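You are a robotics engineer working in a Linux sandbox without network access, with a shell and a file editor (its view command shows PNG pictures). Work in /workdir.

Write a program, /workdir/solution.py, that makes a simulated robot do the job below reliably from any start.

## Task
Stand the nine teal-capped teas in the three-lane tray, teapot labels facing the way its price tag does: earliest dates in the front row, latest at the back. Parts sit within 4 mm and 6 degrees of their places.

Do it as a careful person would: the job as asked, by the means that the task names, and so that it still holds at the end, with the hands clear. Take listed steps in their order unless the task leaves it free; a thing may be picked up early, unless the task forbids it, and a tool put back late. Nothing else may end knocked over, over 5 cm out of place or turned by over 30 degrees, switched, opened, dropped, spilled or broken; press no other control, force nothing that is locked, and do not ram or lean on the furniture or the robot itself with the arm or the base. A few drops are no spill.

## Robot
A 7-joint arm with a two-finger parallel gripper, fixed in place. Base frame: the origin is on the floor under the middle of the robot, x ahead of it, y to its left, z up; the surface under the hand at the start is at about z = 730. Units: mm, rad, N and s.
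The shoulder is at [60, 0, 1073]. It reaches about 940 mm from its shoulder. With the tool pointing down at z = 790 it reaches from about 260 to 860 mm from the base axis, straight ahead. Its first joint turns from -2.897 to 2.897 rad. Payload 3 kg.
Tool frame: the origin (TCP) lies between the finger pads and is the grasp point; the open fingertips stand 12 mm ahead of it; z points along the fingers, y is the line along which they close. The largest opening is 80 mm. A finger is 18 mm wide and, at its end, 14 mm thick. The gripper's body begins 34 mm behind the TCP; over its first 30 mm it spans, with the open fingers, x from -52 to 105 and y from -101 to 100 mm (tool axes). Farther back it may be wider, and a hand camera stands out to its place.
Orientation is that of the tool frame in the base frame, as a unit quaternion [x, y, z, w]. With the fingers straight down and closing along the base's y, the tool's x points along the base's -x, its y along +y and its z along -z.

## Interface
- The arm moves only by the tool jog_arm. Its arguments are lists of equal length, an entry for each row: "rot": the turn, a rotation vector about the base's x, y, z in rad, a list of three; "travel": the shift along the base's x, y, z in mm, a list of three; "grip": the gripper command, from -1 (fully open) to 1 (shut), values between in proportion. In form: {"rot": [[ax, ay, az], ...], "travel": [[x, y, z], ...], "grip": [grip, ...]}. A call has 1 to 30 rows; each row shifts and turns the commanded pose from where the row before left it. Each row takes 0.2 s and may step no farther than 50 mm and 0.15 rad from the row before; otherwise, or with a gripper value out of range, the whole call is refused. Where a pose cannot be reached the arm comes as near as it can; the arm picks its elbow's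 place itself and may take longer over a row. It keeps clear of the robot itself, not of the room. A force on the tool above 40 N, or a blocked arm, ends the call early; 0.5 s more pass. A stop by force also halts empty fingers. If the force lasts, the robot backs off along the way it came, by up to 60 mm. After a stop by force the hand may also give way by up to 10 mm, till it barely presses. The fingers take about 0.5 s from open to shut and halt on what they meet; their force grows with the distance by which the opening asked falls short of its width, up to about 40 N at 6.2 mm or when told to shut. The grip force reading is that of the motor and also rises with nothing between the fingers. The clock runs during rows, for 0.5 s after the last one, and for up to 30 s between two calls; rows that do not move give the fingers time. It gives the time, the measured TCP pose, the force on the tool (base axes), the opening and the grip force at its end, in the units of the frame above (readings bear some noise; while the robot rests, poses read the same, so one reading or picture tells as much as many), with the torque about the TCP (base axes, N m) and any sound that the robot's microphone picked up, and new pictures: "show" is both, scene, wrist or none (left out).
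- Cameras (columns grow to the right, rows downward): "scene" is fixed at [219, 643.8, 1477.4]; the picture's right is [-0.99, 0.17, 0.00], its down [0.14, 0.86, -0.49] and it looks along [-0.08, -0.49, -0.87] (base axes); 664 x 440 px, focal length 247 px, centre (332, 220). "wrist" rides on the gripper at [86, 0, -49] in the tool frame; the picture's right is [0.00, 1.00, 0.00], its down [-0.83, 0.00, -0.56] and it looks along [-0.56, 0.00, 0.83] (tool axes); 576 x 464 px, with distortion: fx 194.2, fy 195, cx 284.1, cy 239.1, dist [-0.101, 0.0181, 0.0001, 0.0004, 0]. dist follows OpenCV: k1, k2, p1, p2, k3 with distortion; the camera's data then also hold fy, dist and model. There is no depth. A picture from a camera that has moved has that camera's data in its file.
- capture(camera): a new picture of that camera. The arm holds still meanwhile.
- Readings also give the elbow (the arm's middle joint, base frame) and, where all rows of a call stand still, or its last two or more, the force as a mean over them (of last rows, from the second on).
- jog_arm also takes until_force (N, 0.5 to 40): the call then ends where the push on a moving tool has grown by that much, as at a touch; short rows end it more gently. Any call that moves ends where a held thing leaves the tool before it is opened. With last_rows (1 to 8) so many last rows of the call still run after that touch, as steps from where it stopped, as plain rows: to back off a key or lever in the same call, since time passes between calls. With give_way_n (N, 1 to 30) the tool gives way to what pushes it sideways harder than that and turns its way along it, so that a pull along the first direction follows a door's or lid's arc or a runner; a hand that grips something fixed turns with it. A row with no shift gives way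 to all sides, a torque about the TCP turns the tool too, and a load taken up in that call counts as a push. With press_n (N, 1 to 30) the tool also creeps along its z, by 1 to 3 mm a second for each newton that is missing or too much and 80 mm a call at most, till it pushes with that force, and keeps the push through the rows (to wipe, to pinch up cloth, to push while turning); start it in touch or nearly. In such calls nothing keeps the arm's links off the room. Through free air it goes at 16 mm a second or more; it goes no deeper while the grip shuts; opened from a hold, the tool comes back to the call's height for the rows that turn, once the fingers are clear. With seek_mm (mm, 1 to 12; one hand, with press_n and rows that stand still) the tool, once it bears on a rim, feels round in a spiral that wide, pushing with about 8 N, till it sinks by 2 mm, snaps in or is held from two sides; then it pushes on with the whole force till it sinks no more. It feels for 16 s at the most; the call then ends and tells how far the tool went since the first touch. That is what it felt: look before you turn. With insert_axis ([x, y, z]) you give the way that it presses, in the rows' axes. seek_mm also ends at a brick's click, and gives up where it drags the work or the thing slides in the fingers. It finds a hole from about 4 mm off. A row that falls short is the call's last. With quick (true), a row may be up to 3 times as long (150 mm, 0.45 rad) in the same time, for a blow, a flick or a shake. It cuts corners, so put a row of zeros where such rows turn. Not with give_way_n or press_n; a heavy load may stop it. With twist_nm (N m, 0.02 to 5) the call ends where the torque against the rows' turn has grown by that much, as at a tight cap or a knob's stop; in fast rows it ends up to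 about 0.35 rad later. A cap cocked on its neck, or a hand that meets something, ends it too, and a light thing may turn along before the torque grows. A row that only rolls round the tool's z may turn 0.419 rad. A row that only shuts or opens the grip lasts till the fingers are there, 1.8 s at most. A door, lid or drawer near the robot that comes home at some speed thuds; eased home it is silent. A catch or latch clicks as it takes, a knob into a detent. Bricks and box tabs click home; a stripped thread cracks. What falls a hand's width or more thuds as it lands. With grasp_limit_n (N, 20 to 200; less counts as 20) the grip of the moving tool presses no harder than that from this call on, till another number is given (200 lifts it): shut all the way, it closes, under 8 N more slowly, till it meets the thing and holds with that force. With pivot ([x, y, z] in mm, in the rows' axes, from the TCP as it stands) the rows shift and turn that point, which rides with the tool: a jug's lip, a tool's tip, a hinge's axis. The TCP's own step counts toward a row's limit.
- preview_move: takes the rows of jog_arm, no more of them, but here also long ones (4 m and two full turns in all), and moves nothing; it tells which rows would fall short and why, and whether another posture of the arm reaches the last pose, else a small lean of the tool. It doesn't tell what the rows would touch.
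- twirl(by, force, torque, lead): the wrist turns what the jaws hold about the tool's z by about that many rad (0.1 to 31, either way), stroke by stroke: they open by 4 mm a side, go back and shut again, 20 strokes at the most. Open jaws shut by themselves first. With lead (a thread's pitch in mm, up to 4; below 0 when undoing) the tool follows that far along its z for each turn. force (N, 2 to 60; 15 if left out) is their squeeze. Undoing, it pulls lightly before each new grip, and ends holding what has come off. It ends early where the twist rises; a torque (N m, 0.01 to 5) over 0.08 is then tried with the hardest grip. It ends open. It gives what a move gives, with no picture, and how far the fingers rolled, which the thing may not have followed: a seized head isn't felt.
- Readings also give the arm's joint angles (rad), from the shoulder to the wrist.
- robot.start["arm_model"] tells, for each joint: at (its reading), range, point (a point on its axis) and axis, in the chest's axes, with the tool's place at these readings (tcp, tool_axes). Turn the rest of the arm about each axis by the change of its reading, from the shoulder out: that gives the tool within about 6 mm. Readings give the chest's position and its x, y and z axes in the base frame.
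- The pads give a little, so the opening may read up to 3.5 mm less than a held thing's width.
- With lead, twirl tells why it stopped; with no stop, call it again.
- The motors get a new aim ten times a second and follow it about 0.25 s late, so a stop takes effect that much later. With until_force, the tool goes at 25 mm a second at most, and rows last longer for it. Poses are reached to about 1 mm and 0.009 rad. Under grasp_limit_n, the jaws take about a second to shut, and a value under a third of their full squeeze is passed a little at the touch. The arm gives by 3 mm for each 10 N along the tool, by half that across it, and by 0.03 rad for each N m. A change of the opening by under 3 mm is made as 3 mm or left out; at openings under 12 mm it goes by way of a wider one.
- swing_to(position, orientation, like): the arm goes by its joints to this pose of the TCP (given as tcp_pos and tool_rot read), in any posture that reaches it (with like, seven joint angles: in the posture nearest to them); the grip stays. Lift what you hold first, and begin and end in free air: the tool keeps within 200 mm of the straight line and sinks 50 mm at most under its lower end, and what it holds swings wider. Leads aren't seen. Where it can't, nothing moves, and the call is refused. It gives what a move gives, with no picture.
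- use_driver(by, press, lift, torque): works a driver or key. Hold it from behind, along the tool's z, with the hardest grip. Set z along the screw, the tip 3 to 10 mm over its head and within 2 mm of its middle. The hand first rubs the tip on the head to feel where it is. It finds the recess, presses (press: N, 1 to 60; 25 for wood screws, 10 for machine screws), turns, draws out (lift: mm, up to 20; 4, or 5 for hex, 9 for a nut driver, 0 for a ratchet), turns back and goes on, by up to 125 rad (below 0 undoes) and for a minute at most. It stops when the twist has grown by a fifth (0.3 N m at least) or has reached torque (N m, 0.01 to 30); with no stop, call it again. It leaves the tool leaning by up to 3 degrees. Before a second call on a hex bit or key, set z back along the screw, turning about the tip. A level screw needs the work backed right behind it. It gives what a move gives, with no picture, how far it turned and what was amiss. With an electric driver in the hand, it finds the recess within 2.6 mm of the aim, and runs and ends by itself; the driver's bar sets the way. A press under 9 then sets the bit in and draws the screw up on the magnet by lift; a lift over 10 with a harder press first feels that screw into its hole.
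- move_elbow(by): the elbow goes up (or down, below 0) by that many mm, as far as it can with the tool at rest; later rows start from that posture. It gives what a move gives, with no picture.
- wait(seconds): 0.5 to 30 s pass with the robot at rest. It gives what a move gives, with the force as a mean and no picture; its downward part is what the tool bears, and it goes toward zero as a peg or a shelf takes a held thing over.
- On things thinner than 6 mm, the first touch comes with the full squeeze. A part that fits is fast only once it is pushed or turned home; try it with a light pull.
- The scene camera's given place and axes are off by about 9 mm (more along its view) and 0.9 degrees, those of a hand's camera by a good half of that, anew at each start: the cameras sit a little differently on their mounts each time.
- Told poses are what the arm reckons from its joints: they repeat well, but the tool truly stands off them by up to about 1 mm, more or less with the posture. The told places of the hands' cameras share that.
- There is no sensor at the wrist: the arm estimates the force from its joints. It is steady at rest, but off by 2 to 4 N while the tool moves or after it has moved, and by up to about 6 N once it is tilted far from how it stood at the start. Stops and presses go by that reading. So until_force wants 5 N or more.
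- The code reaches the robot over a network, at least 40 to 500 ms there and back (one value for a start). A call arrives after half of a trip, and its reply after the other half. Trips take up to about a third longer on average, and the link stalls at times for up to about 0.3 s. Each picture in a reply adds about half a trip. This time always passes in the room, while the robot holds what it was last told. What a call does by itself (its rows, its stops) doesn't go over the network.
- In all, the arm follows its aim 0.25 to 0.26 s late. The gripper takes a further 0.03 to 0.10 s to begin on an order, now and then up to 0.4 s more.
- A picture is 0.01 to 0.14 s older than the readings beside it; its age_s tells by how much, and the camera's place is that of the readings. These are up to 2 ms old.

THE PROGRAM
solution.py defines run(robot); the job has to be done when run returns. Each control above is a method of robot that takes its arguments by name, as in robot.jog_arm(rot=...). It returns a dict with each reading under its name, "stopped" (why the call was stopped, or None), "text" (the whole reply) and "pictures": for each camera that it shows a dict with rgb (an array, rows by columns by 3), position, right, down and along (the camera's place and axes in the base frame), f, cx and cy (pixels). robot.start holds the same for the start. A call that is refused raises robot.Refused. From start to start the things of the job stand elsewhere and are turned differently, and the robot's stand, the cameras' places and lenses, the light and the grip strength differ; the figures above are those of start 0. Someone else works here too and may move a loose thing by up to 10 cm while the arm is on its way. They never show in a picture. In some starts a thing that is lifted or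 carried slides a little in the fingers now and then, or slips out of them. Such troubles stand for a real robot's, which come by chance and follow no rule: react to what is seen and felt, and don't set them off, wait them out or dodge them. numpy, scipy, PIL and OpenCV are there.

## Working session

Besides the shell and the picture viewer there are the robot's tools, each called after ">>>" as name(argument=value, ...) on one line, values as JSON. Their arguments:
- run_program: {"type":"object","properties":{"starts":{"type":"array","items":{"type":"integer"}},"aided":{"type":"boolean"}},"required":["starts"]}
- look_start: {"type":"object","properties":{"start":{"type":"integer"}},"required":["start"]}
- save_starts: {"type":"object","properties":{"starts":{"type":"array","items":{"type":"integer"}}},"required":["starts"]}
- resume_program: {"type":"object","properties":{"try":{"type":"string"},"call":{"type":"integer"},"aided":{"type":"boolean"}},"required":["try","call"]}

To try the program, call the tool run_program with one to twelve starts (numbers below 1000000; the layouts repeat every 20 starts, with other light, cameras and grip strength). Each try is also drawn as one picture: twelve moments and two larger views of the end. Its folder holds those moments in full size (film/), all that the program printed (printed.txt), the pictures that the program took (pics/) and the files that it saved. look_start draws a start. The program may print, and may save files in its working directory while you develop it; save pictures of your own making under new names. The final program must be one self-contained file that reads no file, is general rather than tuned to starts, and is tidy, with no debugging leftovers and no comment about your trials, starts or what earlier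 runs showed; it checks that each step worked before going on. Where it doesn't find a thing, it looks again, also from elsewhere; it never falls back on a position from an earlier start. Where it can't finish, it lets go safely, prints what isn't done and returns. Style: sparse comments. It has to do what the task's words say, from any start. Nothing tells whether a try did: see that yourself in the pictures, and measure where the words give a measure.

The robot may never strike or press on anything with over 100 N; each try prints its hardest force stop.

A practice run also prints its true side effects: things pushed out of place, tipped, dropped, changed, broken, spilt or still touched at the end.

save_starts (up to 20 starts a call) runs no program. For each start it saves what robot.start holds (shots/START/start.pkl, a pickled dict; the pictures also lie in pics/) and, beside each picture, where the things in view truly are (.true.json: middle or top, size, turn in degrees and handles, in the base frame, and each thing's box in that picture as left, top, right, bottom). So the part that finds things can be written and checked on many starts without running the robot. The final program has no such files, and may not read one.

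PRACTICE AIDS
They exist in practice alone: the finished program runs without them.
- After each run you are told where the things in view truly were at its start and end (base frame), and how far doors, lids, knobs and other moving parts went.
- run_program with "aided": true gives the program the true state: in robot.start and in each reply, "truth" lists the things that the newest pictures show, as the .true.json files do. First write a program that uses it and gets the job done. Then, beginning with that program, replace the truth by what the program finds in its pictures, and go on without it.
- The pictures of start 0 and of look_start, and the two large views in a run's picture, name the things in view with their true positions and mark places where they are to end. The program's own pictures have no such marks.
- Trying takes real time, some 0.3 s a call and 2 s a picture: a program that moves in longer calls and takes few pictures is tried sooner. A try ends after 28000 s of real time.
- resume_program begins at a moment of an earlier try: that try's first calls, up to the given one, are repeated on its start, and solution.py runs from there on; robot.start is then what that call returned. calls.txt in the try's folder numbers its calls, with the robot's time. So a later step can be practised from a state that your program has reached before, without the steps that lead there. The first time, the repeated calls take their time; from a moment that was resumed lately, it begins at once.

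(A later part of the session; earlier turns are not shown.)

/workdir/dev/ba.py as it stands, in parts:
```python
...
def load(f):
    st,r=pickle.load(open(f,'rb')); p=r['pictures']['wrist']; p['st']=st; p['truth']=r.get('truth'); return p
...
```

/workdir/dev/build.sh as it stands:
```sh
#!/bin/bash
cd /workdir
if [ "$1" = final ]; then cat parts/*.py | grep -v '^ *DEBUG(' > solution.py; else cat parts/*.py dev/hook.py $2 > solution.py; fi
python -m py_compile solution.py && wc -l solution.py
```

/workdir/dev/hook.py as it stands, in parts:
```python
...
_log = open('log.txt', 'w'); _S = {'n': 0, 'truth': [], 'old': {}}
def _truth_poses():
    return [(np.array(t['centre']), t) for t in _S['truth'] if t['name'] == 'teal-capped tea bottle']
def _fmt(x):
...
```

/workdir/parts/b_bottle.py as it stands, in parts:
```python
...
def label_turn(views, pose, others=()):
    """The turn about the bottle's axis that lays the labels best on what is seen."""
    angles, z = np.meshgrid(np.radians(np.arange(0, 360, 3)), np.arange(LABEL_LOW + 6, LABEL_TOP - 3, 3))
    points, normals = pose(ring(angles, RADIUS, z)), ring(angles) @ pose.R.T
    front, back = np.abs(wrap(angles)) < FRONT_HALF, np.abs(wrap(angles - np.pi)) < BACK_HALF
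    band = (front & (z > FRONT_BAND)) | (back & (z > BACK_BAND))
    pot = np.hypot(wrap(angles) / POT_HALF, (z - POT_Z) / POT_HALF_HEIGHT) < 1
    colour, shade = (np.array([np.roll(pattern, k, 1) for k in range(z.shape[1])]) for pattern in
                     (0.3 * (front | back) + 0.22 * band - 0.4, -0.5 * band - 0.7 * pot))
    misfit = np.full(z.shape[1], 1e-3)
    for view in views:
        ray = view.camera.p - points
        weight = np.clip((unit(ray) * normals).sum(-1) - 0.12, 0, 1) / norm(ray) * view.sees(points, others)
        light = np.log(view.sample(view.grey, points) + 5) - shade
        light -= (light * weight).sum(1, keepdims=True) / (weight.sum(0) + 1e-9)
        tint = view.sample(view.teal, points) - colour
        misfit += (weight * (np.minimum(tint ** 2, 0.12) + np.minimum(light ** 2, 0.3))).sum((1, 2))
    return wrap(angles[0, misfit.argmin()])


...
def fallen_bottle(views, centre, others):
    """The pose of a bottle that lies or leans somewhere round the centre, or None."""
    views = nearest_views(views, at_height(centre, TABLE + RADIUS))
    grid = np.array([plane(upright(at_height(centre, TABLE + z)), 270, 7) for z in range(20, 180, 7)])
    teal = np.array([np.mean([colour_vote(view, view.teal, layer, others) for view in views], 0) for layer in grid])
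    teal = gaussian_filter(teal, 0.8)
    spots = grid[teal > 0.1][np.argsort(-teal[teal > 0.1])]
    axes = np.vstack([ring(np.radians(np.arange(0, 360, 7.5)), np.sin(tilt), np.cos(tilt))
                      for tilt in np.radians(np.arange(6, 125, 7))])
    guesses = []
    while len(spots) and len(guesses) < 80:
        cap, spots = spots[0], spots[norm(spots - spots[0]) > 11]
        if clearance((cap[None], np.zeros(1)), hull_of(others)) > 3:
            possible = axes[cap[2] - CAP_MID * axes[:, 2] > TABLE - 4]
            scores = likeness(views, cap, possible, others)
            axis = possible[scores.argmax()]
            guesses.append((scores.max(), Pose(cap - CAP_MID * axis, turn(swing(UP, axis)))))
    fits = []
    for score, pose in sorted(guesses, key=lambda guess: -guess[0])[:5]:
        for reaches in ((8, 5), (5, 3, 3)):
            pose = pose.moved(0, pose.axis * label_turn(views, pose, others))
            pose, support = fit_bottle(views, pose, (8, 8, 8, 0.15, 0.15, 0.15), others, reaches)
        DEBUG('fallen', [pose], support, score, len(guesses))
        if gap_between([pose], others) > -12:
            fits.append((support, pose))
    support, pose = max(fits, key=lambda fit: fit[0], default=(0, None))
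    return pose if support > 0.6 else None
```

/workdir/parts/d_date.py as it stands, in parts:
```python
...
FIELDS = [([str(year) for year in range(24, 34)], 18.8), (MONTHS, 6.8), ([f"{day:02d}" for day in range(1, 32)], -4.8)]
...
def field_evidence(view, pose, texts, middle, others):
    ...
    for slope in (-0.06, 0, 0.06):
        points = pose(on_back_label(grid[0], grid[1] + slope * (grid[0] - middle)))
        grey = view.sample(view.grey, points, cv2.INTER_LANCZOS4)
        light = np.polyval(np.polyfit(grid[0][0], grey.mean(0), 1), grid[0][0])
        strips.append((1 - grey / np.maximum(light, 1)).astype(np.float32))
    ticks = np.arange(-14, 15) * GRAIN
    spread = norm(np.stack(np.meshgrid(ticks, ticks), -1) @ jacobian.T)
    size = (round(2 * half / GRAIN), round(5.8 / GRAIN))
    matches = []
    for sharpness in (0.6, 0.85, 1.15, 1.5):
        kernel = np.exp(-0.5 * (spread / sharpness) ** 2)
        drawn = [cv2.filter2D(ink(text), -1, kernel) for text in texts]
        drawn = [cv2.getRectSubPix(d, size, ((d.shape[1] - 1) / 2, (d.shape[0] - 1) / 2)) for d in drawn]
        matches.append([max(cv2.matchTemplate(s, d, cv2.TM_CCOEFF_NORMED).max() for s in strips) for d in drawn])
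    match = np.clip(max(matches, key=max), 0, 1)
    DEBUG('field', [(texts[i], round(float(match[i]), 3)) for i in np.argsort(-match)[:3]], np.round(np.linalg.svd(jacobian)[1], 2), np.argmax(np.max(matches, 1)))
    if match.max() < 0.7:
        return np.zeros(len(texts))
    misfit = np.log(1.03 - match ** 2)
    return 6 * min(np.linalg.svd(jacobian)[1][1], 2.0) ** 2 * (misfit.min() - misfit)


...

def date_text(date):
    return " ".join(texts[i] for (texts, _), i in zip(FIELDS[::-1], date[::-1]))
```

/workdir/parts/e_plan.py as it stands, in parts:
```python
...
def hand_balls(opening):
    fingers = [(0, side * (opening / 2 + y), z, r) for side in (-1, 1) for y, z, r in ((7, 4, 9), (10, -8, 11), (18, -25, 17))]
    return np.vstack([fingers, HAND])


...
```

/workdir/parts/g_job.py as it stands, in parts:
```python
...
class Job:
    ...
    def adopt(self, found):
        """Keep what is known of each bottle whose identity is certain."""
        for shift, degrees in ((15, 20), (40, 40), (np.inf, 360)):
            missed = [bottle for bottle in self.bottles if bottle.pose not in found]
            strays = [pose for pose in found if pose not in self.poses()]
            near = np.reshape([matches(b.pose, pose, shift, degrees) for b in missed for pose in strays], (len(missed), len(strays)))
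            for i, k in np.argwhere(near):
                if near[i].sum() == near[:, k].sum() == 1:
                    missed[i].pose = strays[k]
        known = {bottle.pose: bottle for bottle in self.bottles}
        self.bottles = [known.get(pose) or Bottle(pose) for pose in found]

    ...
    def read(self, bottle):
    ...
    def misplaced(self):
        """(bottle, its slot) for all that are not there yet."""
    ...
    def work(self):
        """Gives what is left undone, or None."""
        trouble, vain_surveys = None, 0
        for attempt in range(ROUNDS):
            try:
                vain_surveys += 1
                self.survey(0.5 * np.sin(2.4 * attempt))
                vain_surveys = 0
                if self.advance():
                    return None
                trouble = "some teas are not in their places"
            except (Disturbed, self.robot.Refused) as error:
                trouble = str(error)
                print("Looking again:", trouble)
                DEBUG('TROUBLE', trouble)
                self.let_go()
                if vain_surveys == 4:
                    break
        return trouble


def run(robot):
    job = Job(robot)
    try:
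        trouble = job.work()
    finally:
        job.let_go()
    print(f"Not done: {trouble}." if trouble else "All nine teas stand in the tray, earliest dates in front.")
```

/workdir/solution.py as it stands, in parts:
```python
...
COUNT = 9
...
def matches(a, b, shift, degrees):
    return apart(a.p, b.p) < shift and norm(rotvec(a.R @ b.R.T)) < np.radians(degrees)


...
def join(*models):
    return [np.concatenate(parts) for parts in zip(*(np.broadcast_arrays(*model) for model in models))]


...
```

```bash
cd /workdir && python dev/ev.py 'runs/015*'; for D in runs/015*; do echo $D $(grep "# confirm" $D/log.txt | sed -E 's/.*ERR \[[^]]*\] (\S+) .*/\1/' | awk '{a=$1<0?-$1:$1; if(a>2.2) printf "%s(%d) ", $1, NR} END {print NR}'); done; grep -B1 "# confirm" runs/015_start64/log.txt | grep -v '^--' | tail -66 | paste - - | cut -c1-170
```

```text
runs/015_start64 n=9 rows=BFMMBFBFM maxpos=2.1 maxyaw=2.0 tilt=0 pics 127 touch 21 high 0 cpu 51 ['12 MAR 27', '16 MAY 27', '20 AUG 27']
runs/015_start68 n=9 rows=BFMMBFBFM maxpos=2.1 maxyaw=2.0 tilt=0 pics 100 touch 13 high 0 cpu 43 ['12 MAR 27', '16 MAY 27', '20 AUG 27']
runs/015_start69 n=9 rows=BFMMBFBFM maxpos=2.1 maxyaw=1.0 tilt=0 pics 104 touch 15 high 0 cpu 42 ['12 MAR 27', '16 MAY 27', '20 AUG 27']
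runs/015_start70 n=9 rows=BFMMBFBFM maxpos=1.4 maxyaw=1.0 tilt=0 pics 105 touch 16 high 0 cpu 44 ['12 MAR 27', '16 MAY 27', '20 AUG 27']
runs/015_start71 n=9 rows=BFMMBFBFM maxpos=1.8 maxyaw=2.0 tilt=0 pics 98 touch 13 high 0 cpu 42 ['12 MAR 27', '16 MAY 27', '20 AUG 27']
runs/015_start72 n=9 rows=BFMMBFBFM maxpos=2.5 maxyaw=2.0 tilt=0 pics 103 touch 14 high 0 cpu 45 ['12 MAR 27', '16 MAY 27', '20 AUG 27']
runs/015_start73 n=9 rows=BFMMBFBFM maxpos=2.1 maxyaw=2.0 tilt=0 pics 101 touch 17 high 0 cpu 40 ['12 MAR 27', '16 MAY 27', '20 AUG 27']
runs/015_start78 n=9 rows=BFMMBFBFM maxpos=1.6 maxyaw=1.0 tilt=0 pics 99 touch 12 high 0 cpu 43 ['12 MAR 27', '16 MAY 27', '20 AUG 27']
runs/015_start64 41
runs/015_start68 35
runs/015_start69 38
runs/015_start70 38
runs/015_start71 36
runs/015_start72 38
runs/015_start73 36
runs/015_start78 35
139 PIC 44 wrist [] cpu 35	  # confirm <[164.7 576.  807.7] yaw 139.4 tilt 0.0 ERR [ 0.7 -1.   0.7] 0.4 t0> 0.81 [-0.3 -0.4  0.6] 0.30
147 PIC 46 wrist [('yellow lane tag', [199.0, 798.0, 757.0], -45.0, 0)] cpu 38	  # confirm <[132.7 736.4 805.5] yaw 153.9 tilt 0.0 ERR [ 0.7  0.4 -1.5] -0.1 t0> 0.87 [-0.
158 PIC 49 wrist [] cpu 38	  # confirm <[131.4 735.9 805.6] yaw -160.2 tilt 0.0 ERR [ 0.4 -0.1 -1.4] -1.2 t0> 0.90 [-1.6 -0.2 -1. ] 0.90
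182 PIC 57 wrist [] cpu 40	  # confirm <[102.  641.5 807.3] yaw -167.0 tilt 0.0 ERR [ 1.  -0.5  0.3] -1.0 t0> 0.89 [ 0.3 -0.3  0.2] -0.70
196 PIC 61 wrist [] cpu 41	  # confirm <[260.1 605.6 807.3] yaw 113.3 tilt 0.0 ERR [ 1.1 -0.4  0.3] -0.7 t0> 0.89 [-0.2 -0.2  1. ] -1.00
211 PIC 66 wrist [] cpu 41	  # confirm <[367.4 407.1 812.3] yaw -47.2 tilt 0.0 ERR [0.4 0.1 0.3] -0.2 t0> 0.77 [ 0.9 -0.9 -0.7] -1.50
217 PIC 67 wrist [] cpu 41	  # confirm <[164.7 576.3 805.6] yaw 138.6 tilt 0.0 ERR [ 0.7 -0.7 -1.4] -0.4 t0> 0.87 [-0.   0.3 -2.1] -0.90
235 PIC 73 wrist [] cpu 42	  # confirm <[408.6 448.9 811.7] yaw -46.4 tilt 0.0 ERR [ 0.6 -1.1 -0.3] -0.4 t0> 0.94 [-1.1 -0.7 -0.7] -0.70
241 PIC 74 wrist [] cpu 42	  # confirm <[543.3 272.6 806.8] yaw -139.9 tilt 0.0 ERR [ 0.3 -0.4 -0.2] 0.1 t0> 0.85 [-0.1  0.5 -0.8] 1.70
256 PIC 79 wrist [] cpu 43	  # confirm <[322.4 366.4 810.6] yaw -45.3 tilt 0.0 ERR [-0.6 -0.6 -1.4] 0.7 t0> 0.93 [-0.6  0.6 -1.9] -0.10
262 PIC 80 wrist [('tag rack', [262.0, 735.0, 739.0], -45.0, 0)] cpu 43	  # confirm <[101.3 641.6 807. ] yaw -164.9 tilt 0.0 ERR [ 0.3 -0.4  0. ] 1.1 t0> 0.83 [-0.7  0.1 
274 PIC 84 wrist [] cpu 43	  # confirm <[320.5 455.1 811.1] yaw -44.9 tilt 0.0 ERR [-0.5  0.1 -0.9] 0.1 t0> 0.74 [-0.8  1.8 -1.6] -1.20
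280 PIC 85 wrist [] cpu 44	  # confirm <[518.3 183.  806.7] yaw 75.4 tilt 0.0 ERR [ 0.3 -1.  -0.3] 0.4 t0> 0.93 [ 0.9  0.2 -1.2] 0.30
292 PIC 89 wrist [] cpu 44	  # confirm <[414.9 360.7 810.1] yaw -45.9 tilt 0.0 ERR [ 1.9 -1.3 -1.9] -0.9 t0> 0.83 [ 2.  -0.1 -2.3] -0.80
298 PIC 90 wrist [] cpu 45	  # confirm <[413.5 361.7 811.5] yaw -44.7 tilt 0.0 ERR [ 0.5 -0.3 -0.5] 0.3 t0> 0.87 [-1.4  1.   1.4] 1.20
309 PIC 93 wrist [] cpu 45	  # confirm <[412.6 362.5 811.4] yaw -44.7 tilt 0.0 ERR [-0.4 -0.5 -0.6] 0.3 t0> 0.89 [ 0.4  0.2 -0.1] -1.00
315 PIC 94 wrist [] cpu 45	  # confirm <[677.5 180.5 805.6] yaw -10.5 tilt 0.0 ERR [ 0.5 -0.5 -1.4] -0.5 t0> 0.90 [ 0.9  0.3 -1.8] -1.00
330 PIC 99 wrist [] cpu 46	  # confirm <[456.5 403.6 809.8] yaw -45.5 tilt 0.0 ERR [ 1.5 -0.4 -2.2] 0.5 t0> 0.72 [ 0.8 -1.1 -2.1] -0.70
336 PIC 100 wrist [] cpu 46	  # confirm <[197.2 671.9 806.2] yaw -150.0 tilt 0.0 ERR [ 0.2 -0.1 -0.8] -0.0 t0> 0.95 [0.9 0.6 1.1] 1.40
348 PIC 104 wrist [] cpu 46	  # confirm <[277.9 413.1 810.5] yaw -45.5 tilt 0.0 ERR [-1.1  0.1 -1.5] 0.5 t0> 0.81 [-0.8  0.8 -2. ] -0.20
354 PIC 105 wrist [('shelf divider', [304.0, 884.0, 760.0], -45.0, 0)] cpu 46	  # confirm <[132.3 736.1 805.2] yaw -159.4 tilt 0.0 ERR [ 1.3  0.1 -1.8] -0.4 t0> 0.96 [ 0.
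369 PIC 110 wrist [] cpu 47	  # confirm <[362.9 496.1 811.4] yaw -45.2 tilt 0.0 ERR [-0.1  0.1 -0.6] 0.8 t0> 0.89 [-0.4  0.7 -0.7] -0.20
375 PIC 111 wrist [] cpu 47	  # confirm <[600.9 126.  805.8] yaw 135.5 tilt 0.0 ERR [-0.1 -1.  -1.2] 0.5 t0> 0.92 [ 0.6 -0.1 -2.3] -0.20
390 PIC 116 wrist [] cpu 48	  # confirm <[370.3 318.5 810.9] yaw -45.0 tilt 0.0 ERR [-0.7 -0.5 -1.1] 0.0 t0> 0.93 [-0.5 -0.3 -1.4] 0.50
396 PIC 117 wrist [] cpu 48	  # confirm <[454.9 403.9 811.7] yaw -46.1 tilt 0.0 ERR [-0.1 -0.1 -0.3] -0.1 t0> 0.87 [-1.7  0.3  2. ] -0.50
402 PIC 118 wrist [] cpu 49	  # confirm <[371.  318.9 811.4] yaw -45.4 tilt 0.0 ERR [-0.  -0.1 -0.6] -0.4 t0> 0.87 [0.7 0.4 0.5] -0.40
408 PIC 119 wrist [] cpu 49	  # confirm <[413.  362.5 811.4] yaw -44.4 tilt 0.0 ERR [-0.  -0.5 -0.6] 0.6 t0> 0.83 [ 0.4 -0.  -0.1] 0.30
414 PIC 120 wrist [] cpu 49	  # confirm <[408.7 448.6 812.4] yaw -45.9 tilt 0.0 ERR [ 0.7 -1.4  0.4] 0.1 t0> 0.72 [ 0.1 -0.3  0.7] 0.40
420 PIC 121 wrist [] cpu 50	  # confirm <[367.4 406.8 811.9] yaw -46.5 tilt 0.0 ERR [ 0.4 -0.2 -0.1] 0.5 t0> 0.67 [ 0.1 -0.3 -0.3] 0.70
426 PIC 122 wrist [] cpu 50	  # confirm <[323.3 366.4 811.6] yaw -46.6 tilt 0.0 ERR [ 0.3 -0.6 -0.4] -0.6 t0> 0.75 [0.9 0.  1. ] -1.30
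432 PIC 123 wrist [] cpu 50	  # confirm <[363.5 496.5 810.9] yaw -45.7 tilt 0.0 ERR [ 0.5  0.5 -1.1] 0.3 t0> 0.72 [ 0.6  0.5 -0.4] -0.60
438 PIC 124 wrist [] cpu 51	  # confirm <[321.  454.8 811.7] yaw -45.4 tilt 0.0 ERR [-0.  -0.2 -0.3] -0.4 t0> 0.74 [ 0.5 -0.3  0.6] -0.50
444 PIC 125 wrist [] cpu 51	  # confirm <[279.1 413.6 811.3] yaw -46.3 tilt 0.0 ERR [ 0.1  0.6 -0.7] -0.3 t0> 0.82 [1.2 0.6 0.8] -0.80
```

View /workdir/runs/015_start78/film.png

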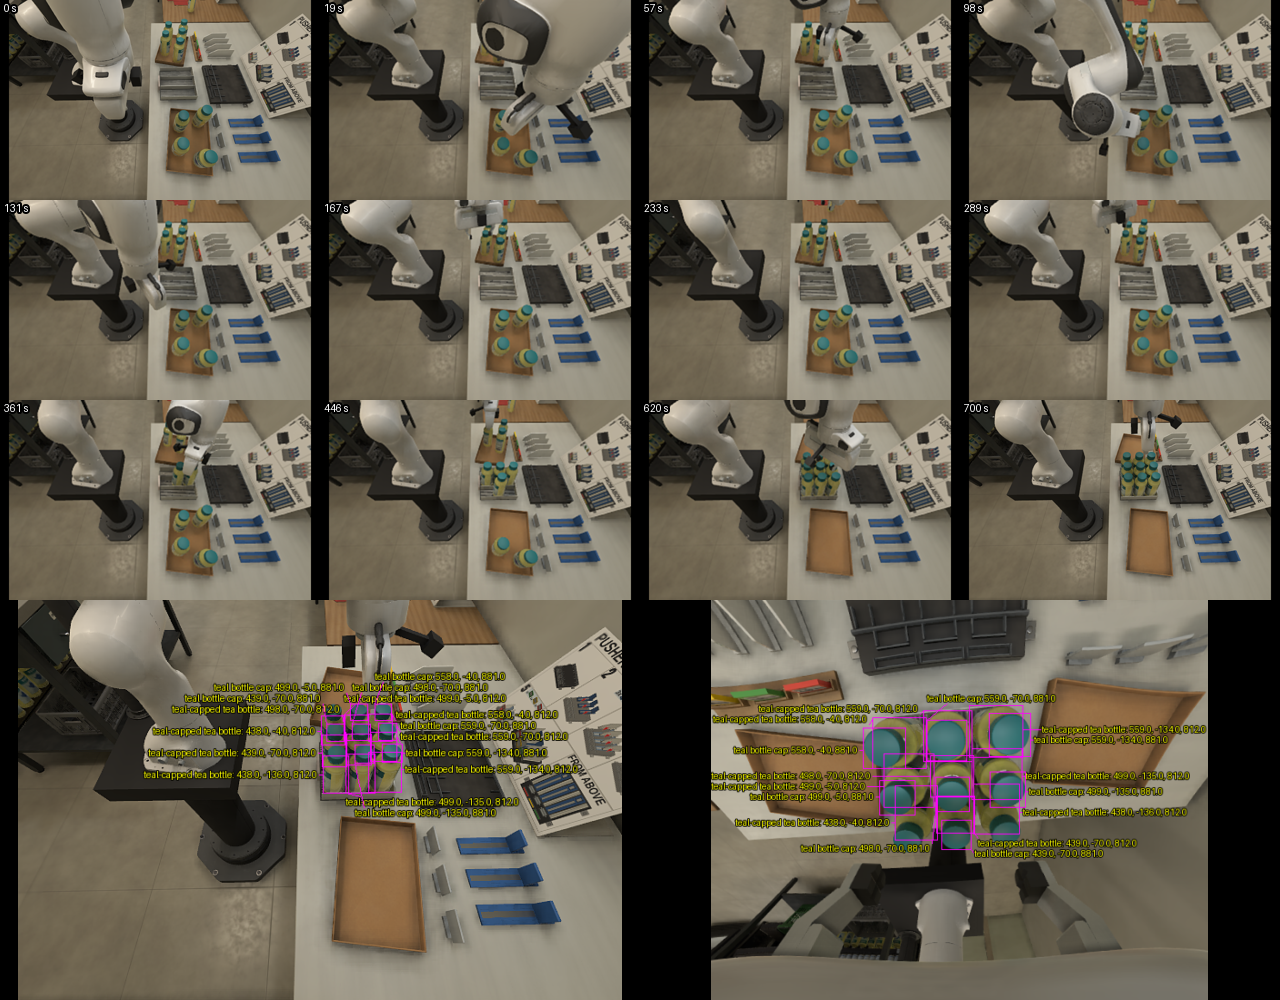

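```bash
cd /workdir && ls runs/015_start78/film; python - <<'E'
import json,glob
f=glob.glob('shots/18/**/*wrist*.true.json',recursive=True)[0]
d=json.load(open(f))
d=d if isinstance(d,list) else d
seen=set()
for t in (d if isinstance(d,list) else d['things']):
    if t['name'] not in seen: print(t); seen.add(t['name'])
E
```

```text
00_0s.png
01_19s.png
02_57s.png
03_98s.png
04_131s.png
05_167s.png
06_233s.png
07_289s.png
08_361s.png
09_446s.png
10_620s.png
11_700s.png
{'name': 'teal-capped tea bottle', 'centre': [558.0, 294.0, 807.0], 'size': [58.0, 56.0, 146.0], 'yaw': 97.0, 'tilt': 0, 'foot_top_z': [734.0, 880.0], 'box': [409, 190, 467, 244]}
{'name': 'teal bottle cap', 'centre': [516.0, 117.0, 875.0], 'size': [40.0, 39.0, 16.0], 'yaw': 57.0, 'tilt': 0, 'foot_top_z': [867.0, 884.0], 'box': [343, 195, 375, 226]}
{'name': 'three-lane tray', 'centre': [494.0, -70.0, 753.0], 'size': [198.0, 198.0, 46.0], 'yaw': -90.0, 'tilt': 0, 'foot_top_z': [730.0, 776.0], 'box': [160, 104, 295, 223]}
```

```bash
cd /workdir && python - <<'E'
def sub(f,a,b):
    s=open(f).read(); assert s.count(a)==1,(f,a); open(f,'w').write(s.replace(a,b))
dt='''def date_text(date):
    return " ".join(texts[i] for (texts, _), i in zip(FIELDS[::-1], date[::-1]))


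'''
sub('parts/d_date.py',dt,'')
sub('dev/hook.py','def _truth_poses():',dt.rstrip()+'\ndef _truth_poses():')
sub('parts/b_bottle.py','for score, pose in sorted(guesses','for _, pose in sorted(guesses')
sub('parts/b_bottle.py',"support, score, len(guesses))","support, len(guesses))")
sub('parts/b_bottle.py',"misfit = np.full(z.shape[1], 1e-3)","misfit = np.zeros(z.shape[1])")
sub('parts/d_date.py','''    matches = []
''','''    scores = []
''')
sub('parts/d_date.py','matches.append(','scores.append(')
sub('parts/d_date.py','max(matches, key=max)','max(scores, key=max)')
sub('parts/d_date.py','np.max(matches, 1)','np.max(scores, 1)')
sub('parts/g_job.py','''        """Gives what is left undone, or None."""
''','''        """Gives what kept the job from being finished, or None."""
''')
sub('parts/g_job.py','except (Disturbed, self.robot.Refused) as error:','except (Disturbed, self.robot.Refused, ValueError, cv2.error) as error:')
sub('parts/g_job.py','''                trouble = "some teas are not in their places"
''','''                trouble = "the last check was not passed"
''')
sub('parts/g_job.py','''    print(f"Not done: {trouble}." if trouble else "All nine teas stand in the tray, earliest dates in front.")
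''','''    if trouble is None:
        print("All nine teas stand in the tray, earliest dates in front.")
    else:
        placed = COUNT - len(job.misplaced()) if job.bottles else 0
        print(f"Not done: {trouble}; {placed} of {COUNT} teas were last seen in their places.")
''')
E
dev/build.sh final; python - <<'E'
import ast,collections
src=open('/workdir/solution.py').read();t=ast.parse(src)
loads=collections.Counter()
for n in ast.walk(t):
    if isinstance(n,ast.Name) and isinstance(n.ctx,ast.Load): loads[n.id]+=1
    if isinstance(n,ast.Attribute) and isinstance(n.ctx,ast.Load): loads[n.attr]+=1
for n in ast.walk(t):
    if isinstance(n,(ast.FunctionDef,ast.ClassDef)) and not loads[n.name] and not n.name.startswith('__'): print('unused def',n.name)
    if isinstance(n,(ast.Import,ast.ImportFrom)):
        for a in n.names:
            if not loads[a.asname or a.name]: print('unused import',a.name)
    if isinstance(n,ast.Attribute) and isinstance(n.ctx,ast.Store) and not loads[n.attr]: print('attr',n.attr)
    if isinstance(n,ast.FunctionDef):
        L={m.id for m in ast.walk(n) if isinstance(m,ast.Name) and isinstance(m.ctx,ast.Load)}
        S={m.id for m in ast.walk(n) if isinstance(m,ast.Name) and isinstance(m.ctx,ast.Store)}|{a.arg for a in n.args.args}
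        if S-L-{'_','self'}: print(n.name,S-L-{'_','self'})
for n in t.body:
    if isinstance(n,ast.Assign):
        for m in ast.walk(n.targets[0]):
            if isinstance(m,ast.Name) and not loads[m.id]: print('const',m.id)
print([ (i+1,len(l)) for i,l in enumerate(src.split('\n')) if len(l)>125])
E
grep -n "DEBUG\|truth\|open(\|pickle\|#" solution.py
```

```text
1506 solution.py
unused def run
attr yellow
[(805, 127), (1178, 133)]
17:# Bottle, in mm from its foot; its x axis points through the teapot label.
25:# Tray, in mm from the middle of its floor; x runs across the lanes, y away from the price tag.
32:# ---------------------------------------------------------------- geometry
157:# ---------------------------------------------------------------- pictures
294:# ---------------------------------------------------------------- finding bottles
441:            # Labels between close neighbours hardly show, so a known turn yields only to a clearly better one.
497:# ---------------------------------------------------------------- finding the tray
622:# ---------------------------------------------------------------- reading dates
624:# Strokes of a bold sans-serif type in hundredths of an em: advance width, then polylines.
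660:# Year, month and day: the texts that may stand there, and their middle along the label in mm.
747:# ---------------------------------------------------------------- planning
959:# ---------------------------------------------------------------- the arm
1045:# ---------------------------------------------------------------- the job
1094:    # Looking
1204:    # Reading
1243:    # Handling
1348:    # Fallen bottles
1425:    # Deciding
```

```bash
cd /workdir && python - <<'E'
def sub(f,a,b):
    s=open(f).read(); assert s.count(a)==1,(f,a); open(f,'w').write(s.replace(a,b))
sub('parts/e_plan.py','''    fingers = [(0, side * (opening / 2 + y), z, r) for side in (-1, 1) for y, z, r in ((7, 4, 9), (10, -8, 11), (18, -25, 17))]
''','''    fingers = [(0, side * (opening / 2 + y), z, r)
               for side in (-1, 1) for y, z, r in ((7, 4, 9), (10, -8, 11), (18, -25, 17))]
''')
sub('parts/g_job.py','''            near = np.reshape([matches(b.pose, pose, shift, degrees) for b in missed for pose in strays], (len(missed), len(strays)))
''','''            near = np.reshape([matches(bottle.pose, pose, shift, degrees) for bottle in missed for pose in strays],
                              (len(missed), len(strays)))
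''')
E
dev/build.sh final; grep -c DEBUG solution.py; cp solution.py dev/final_v1.py
```

```text
1508 solution.py
0
```

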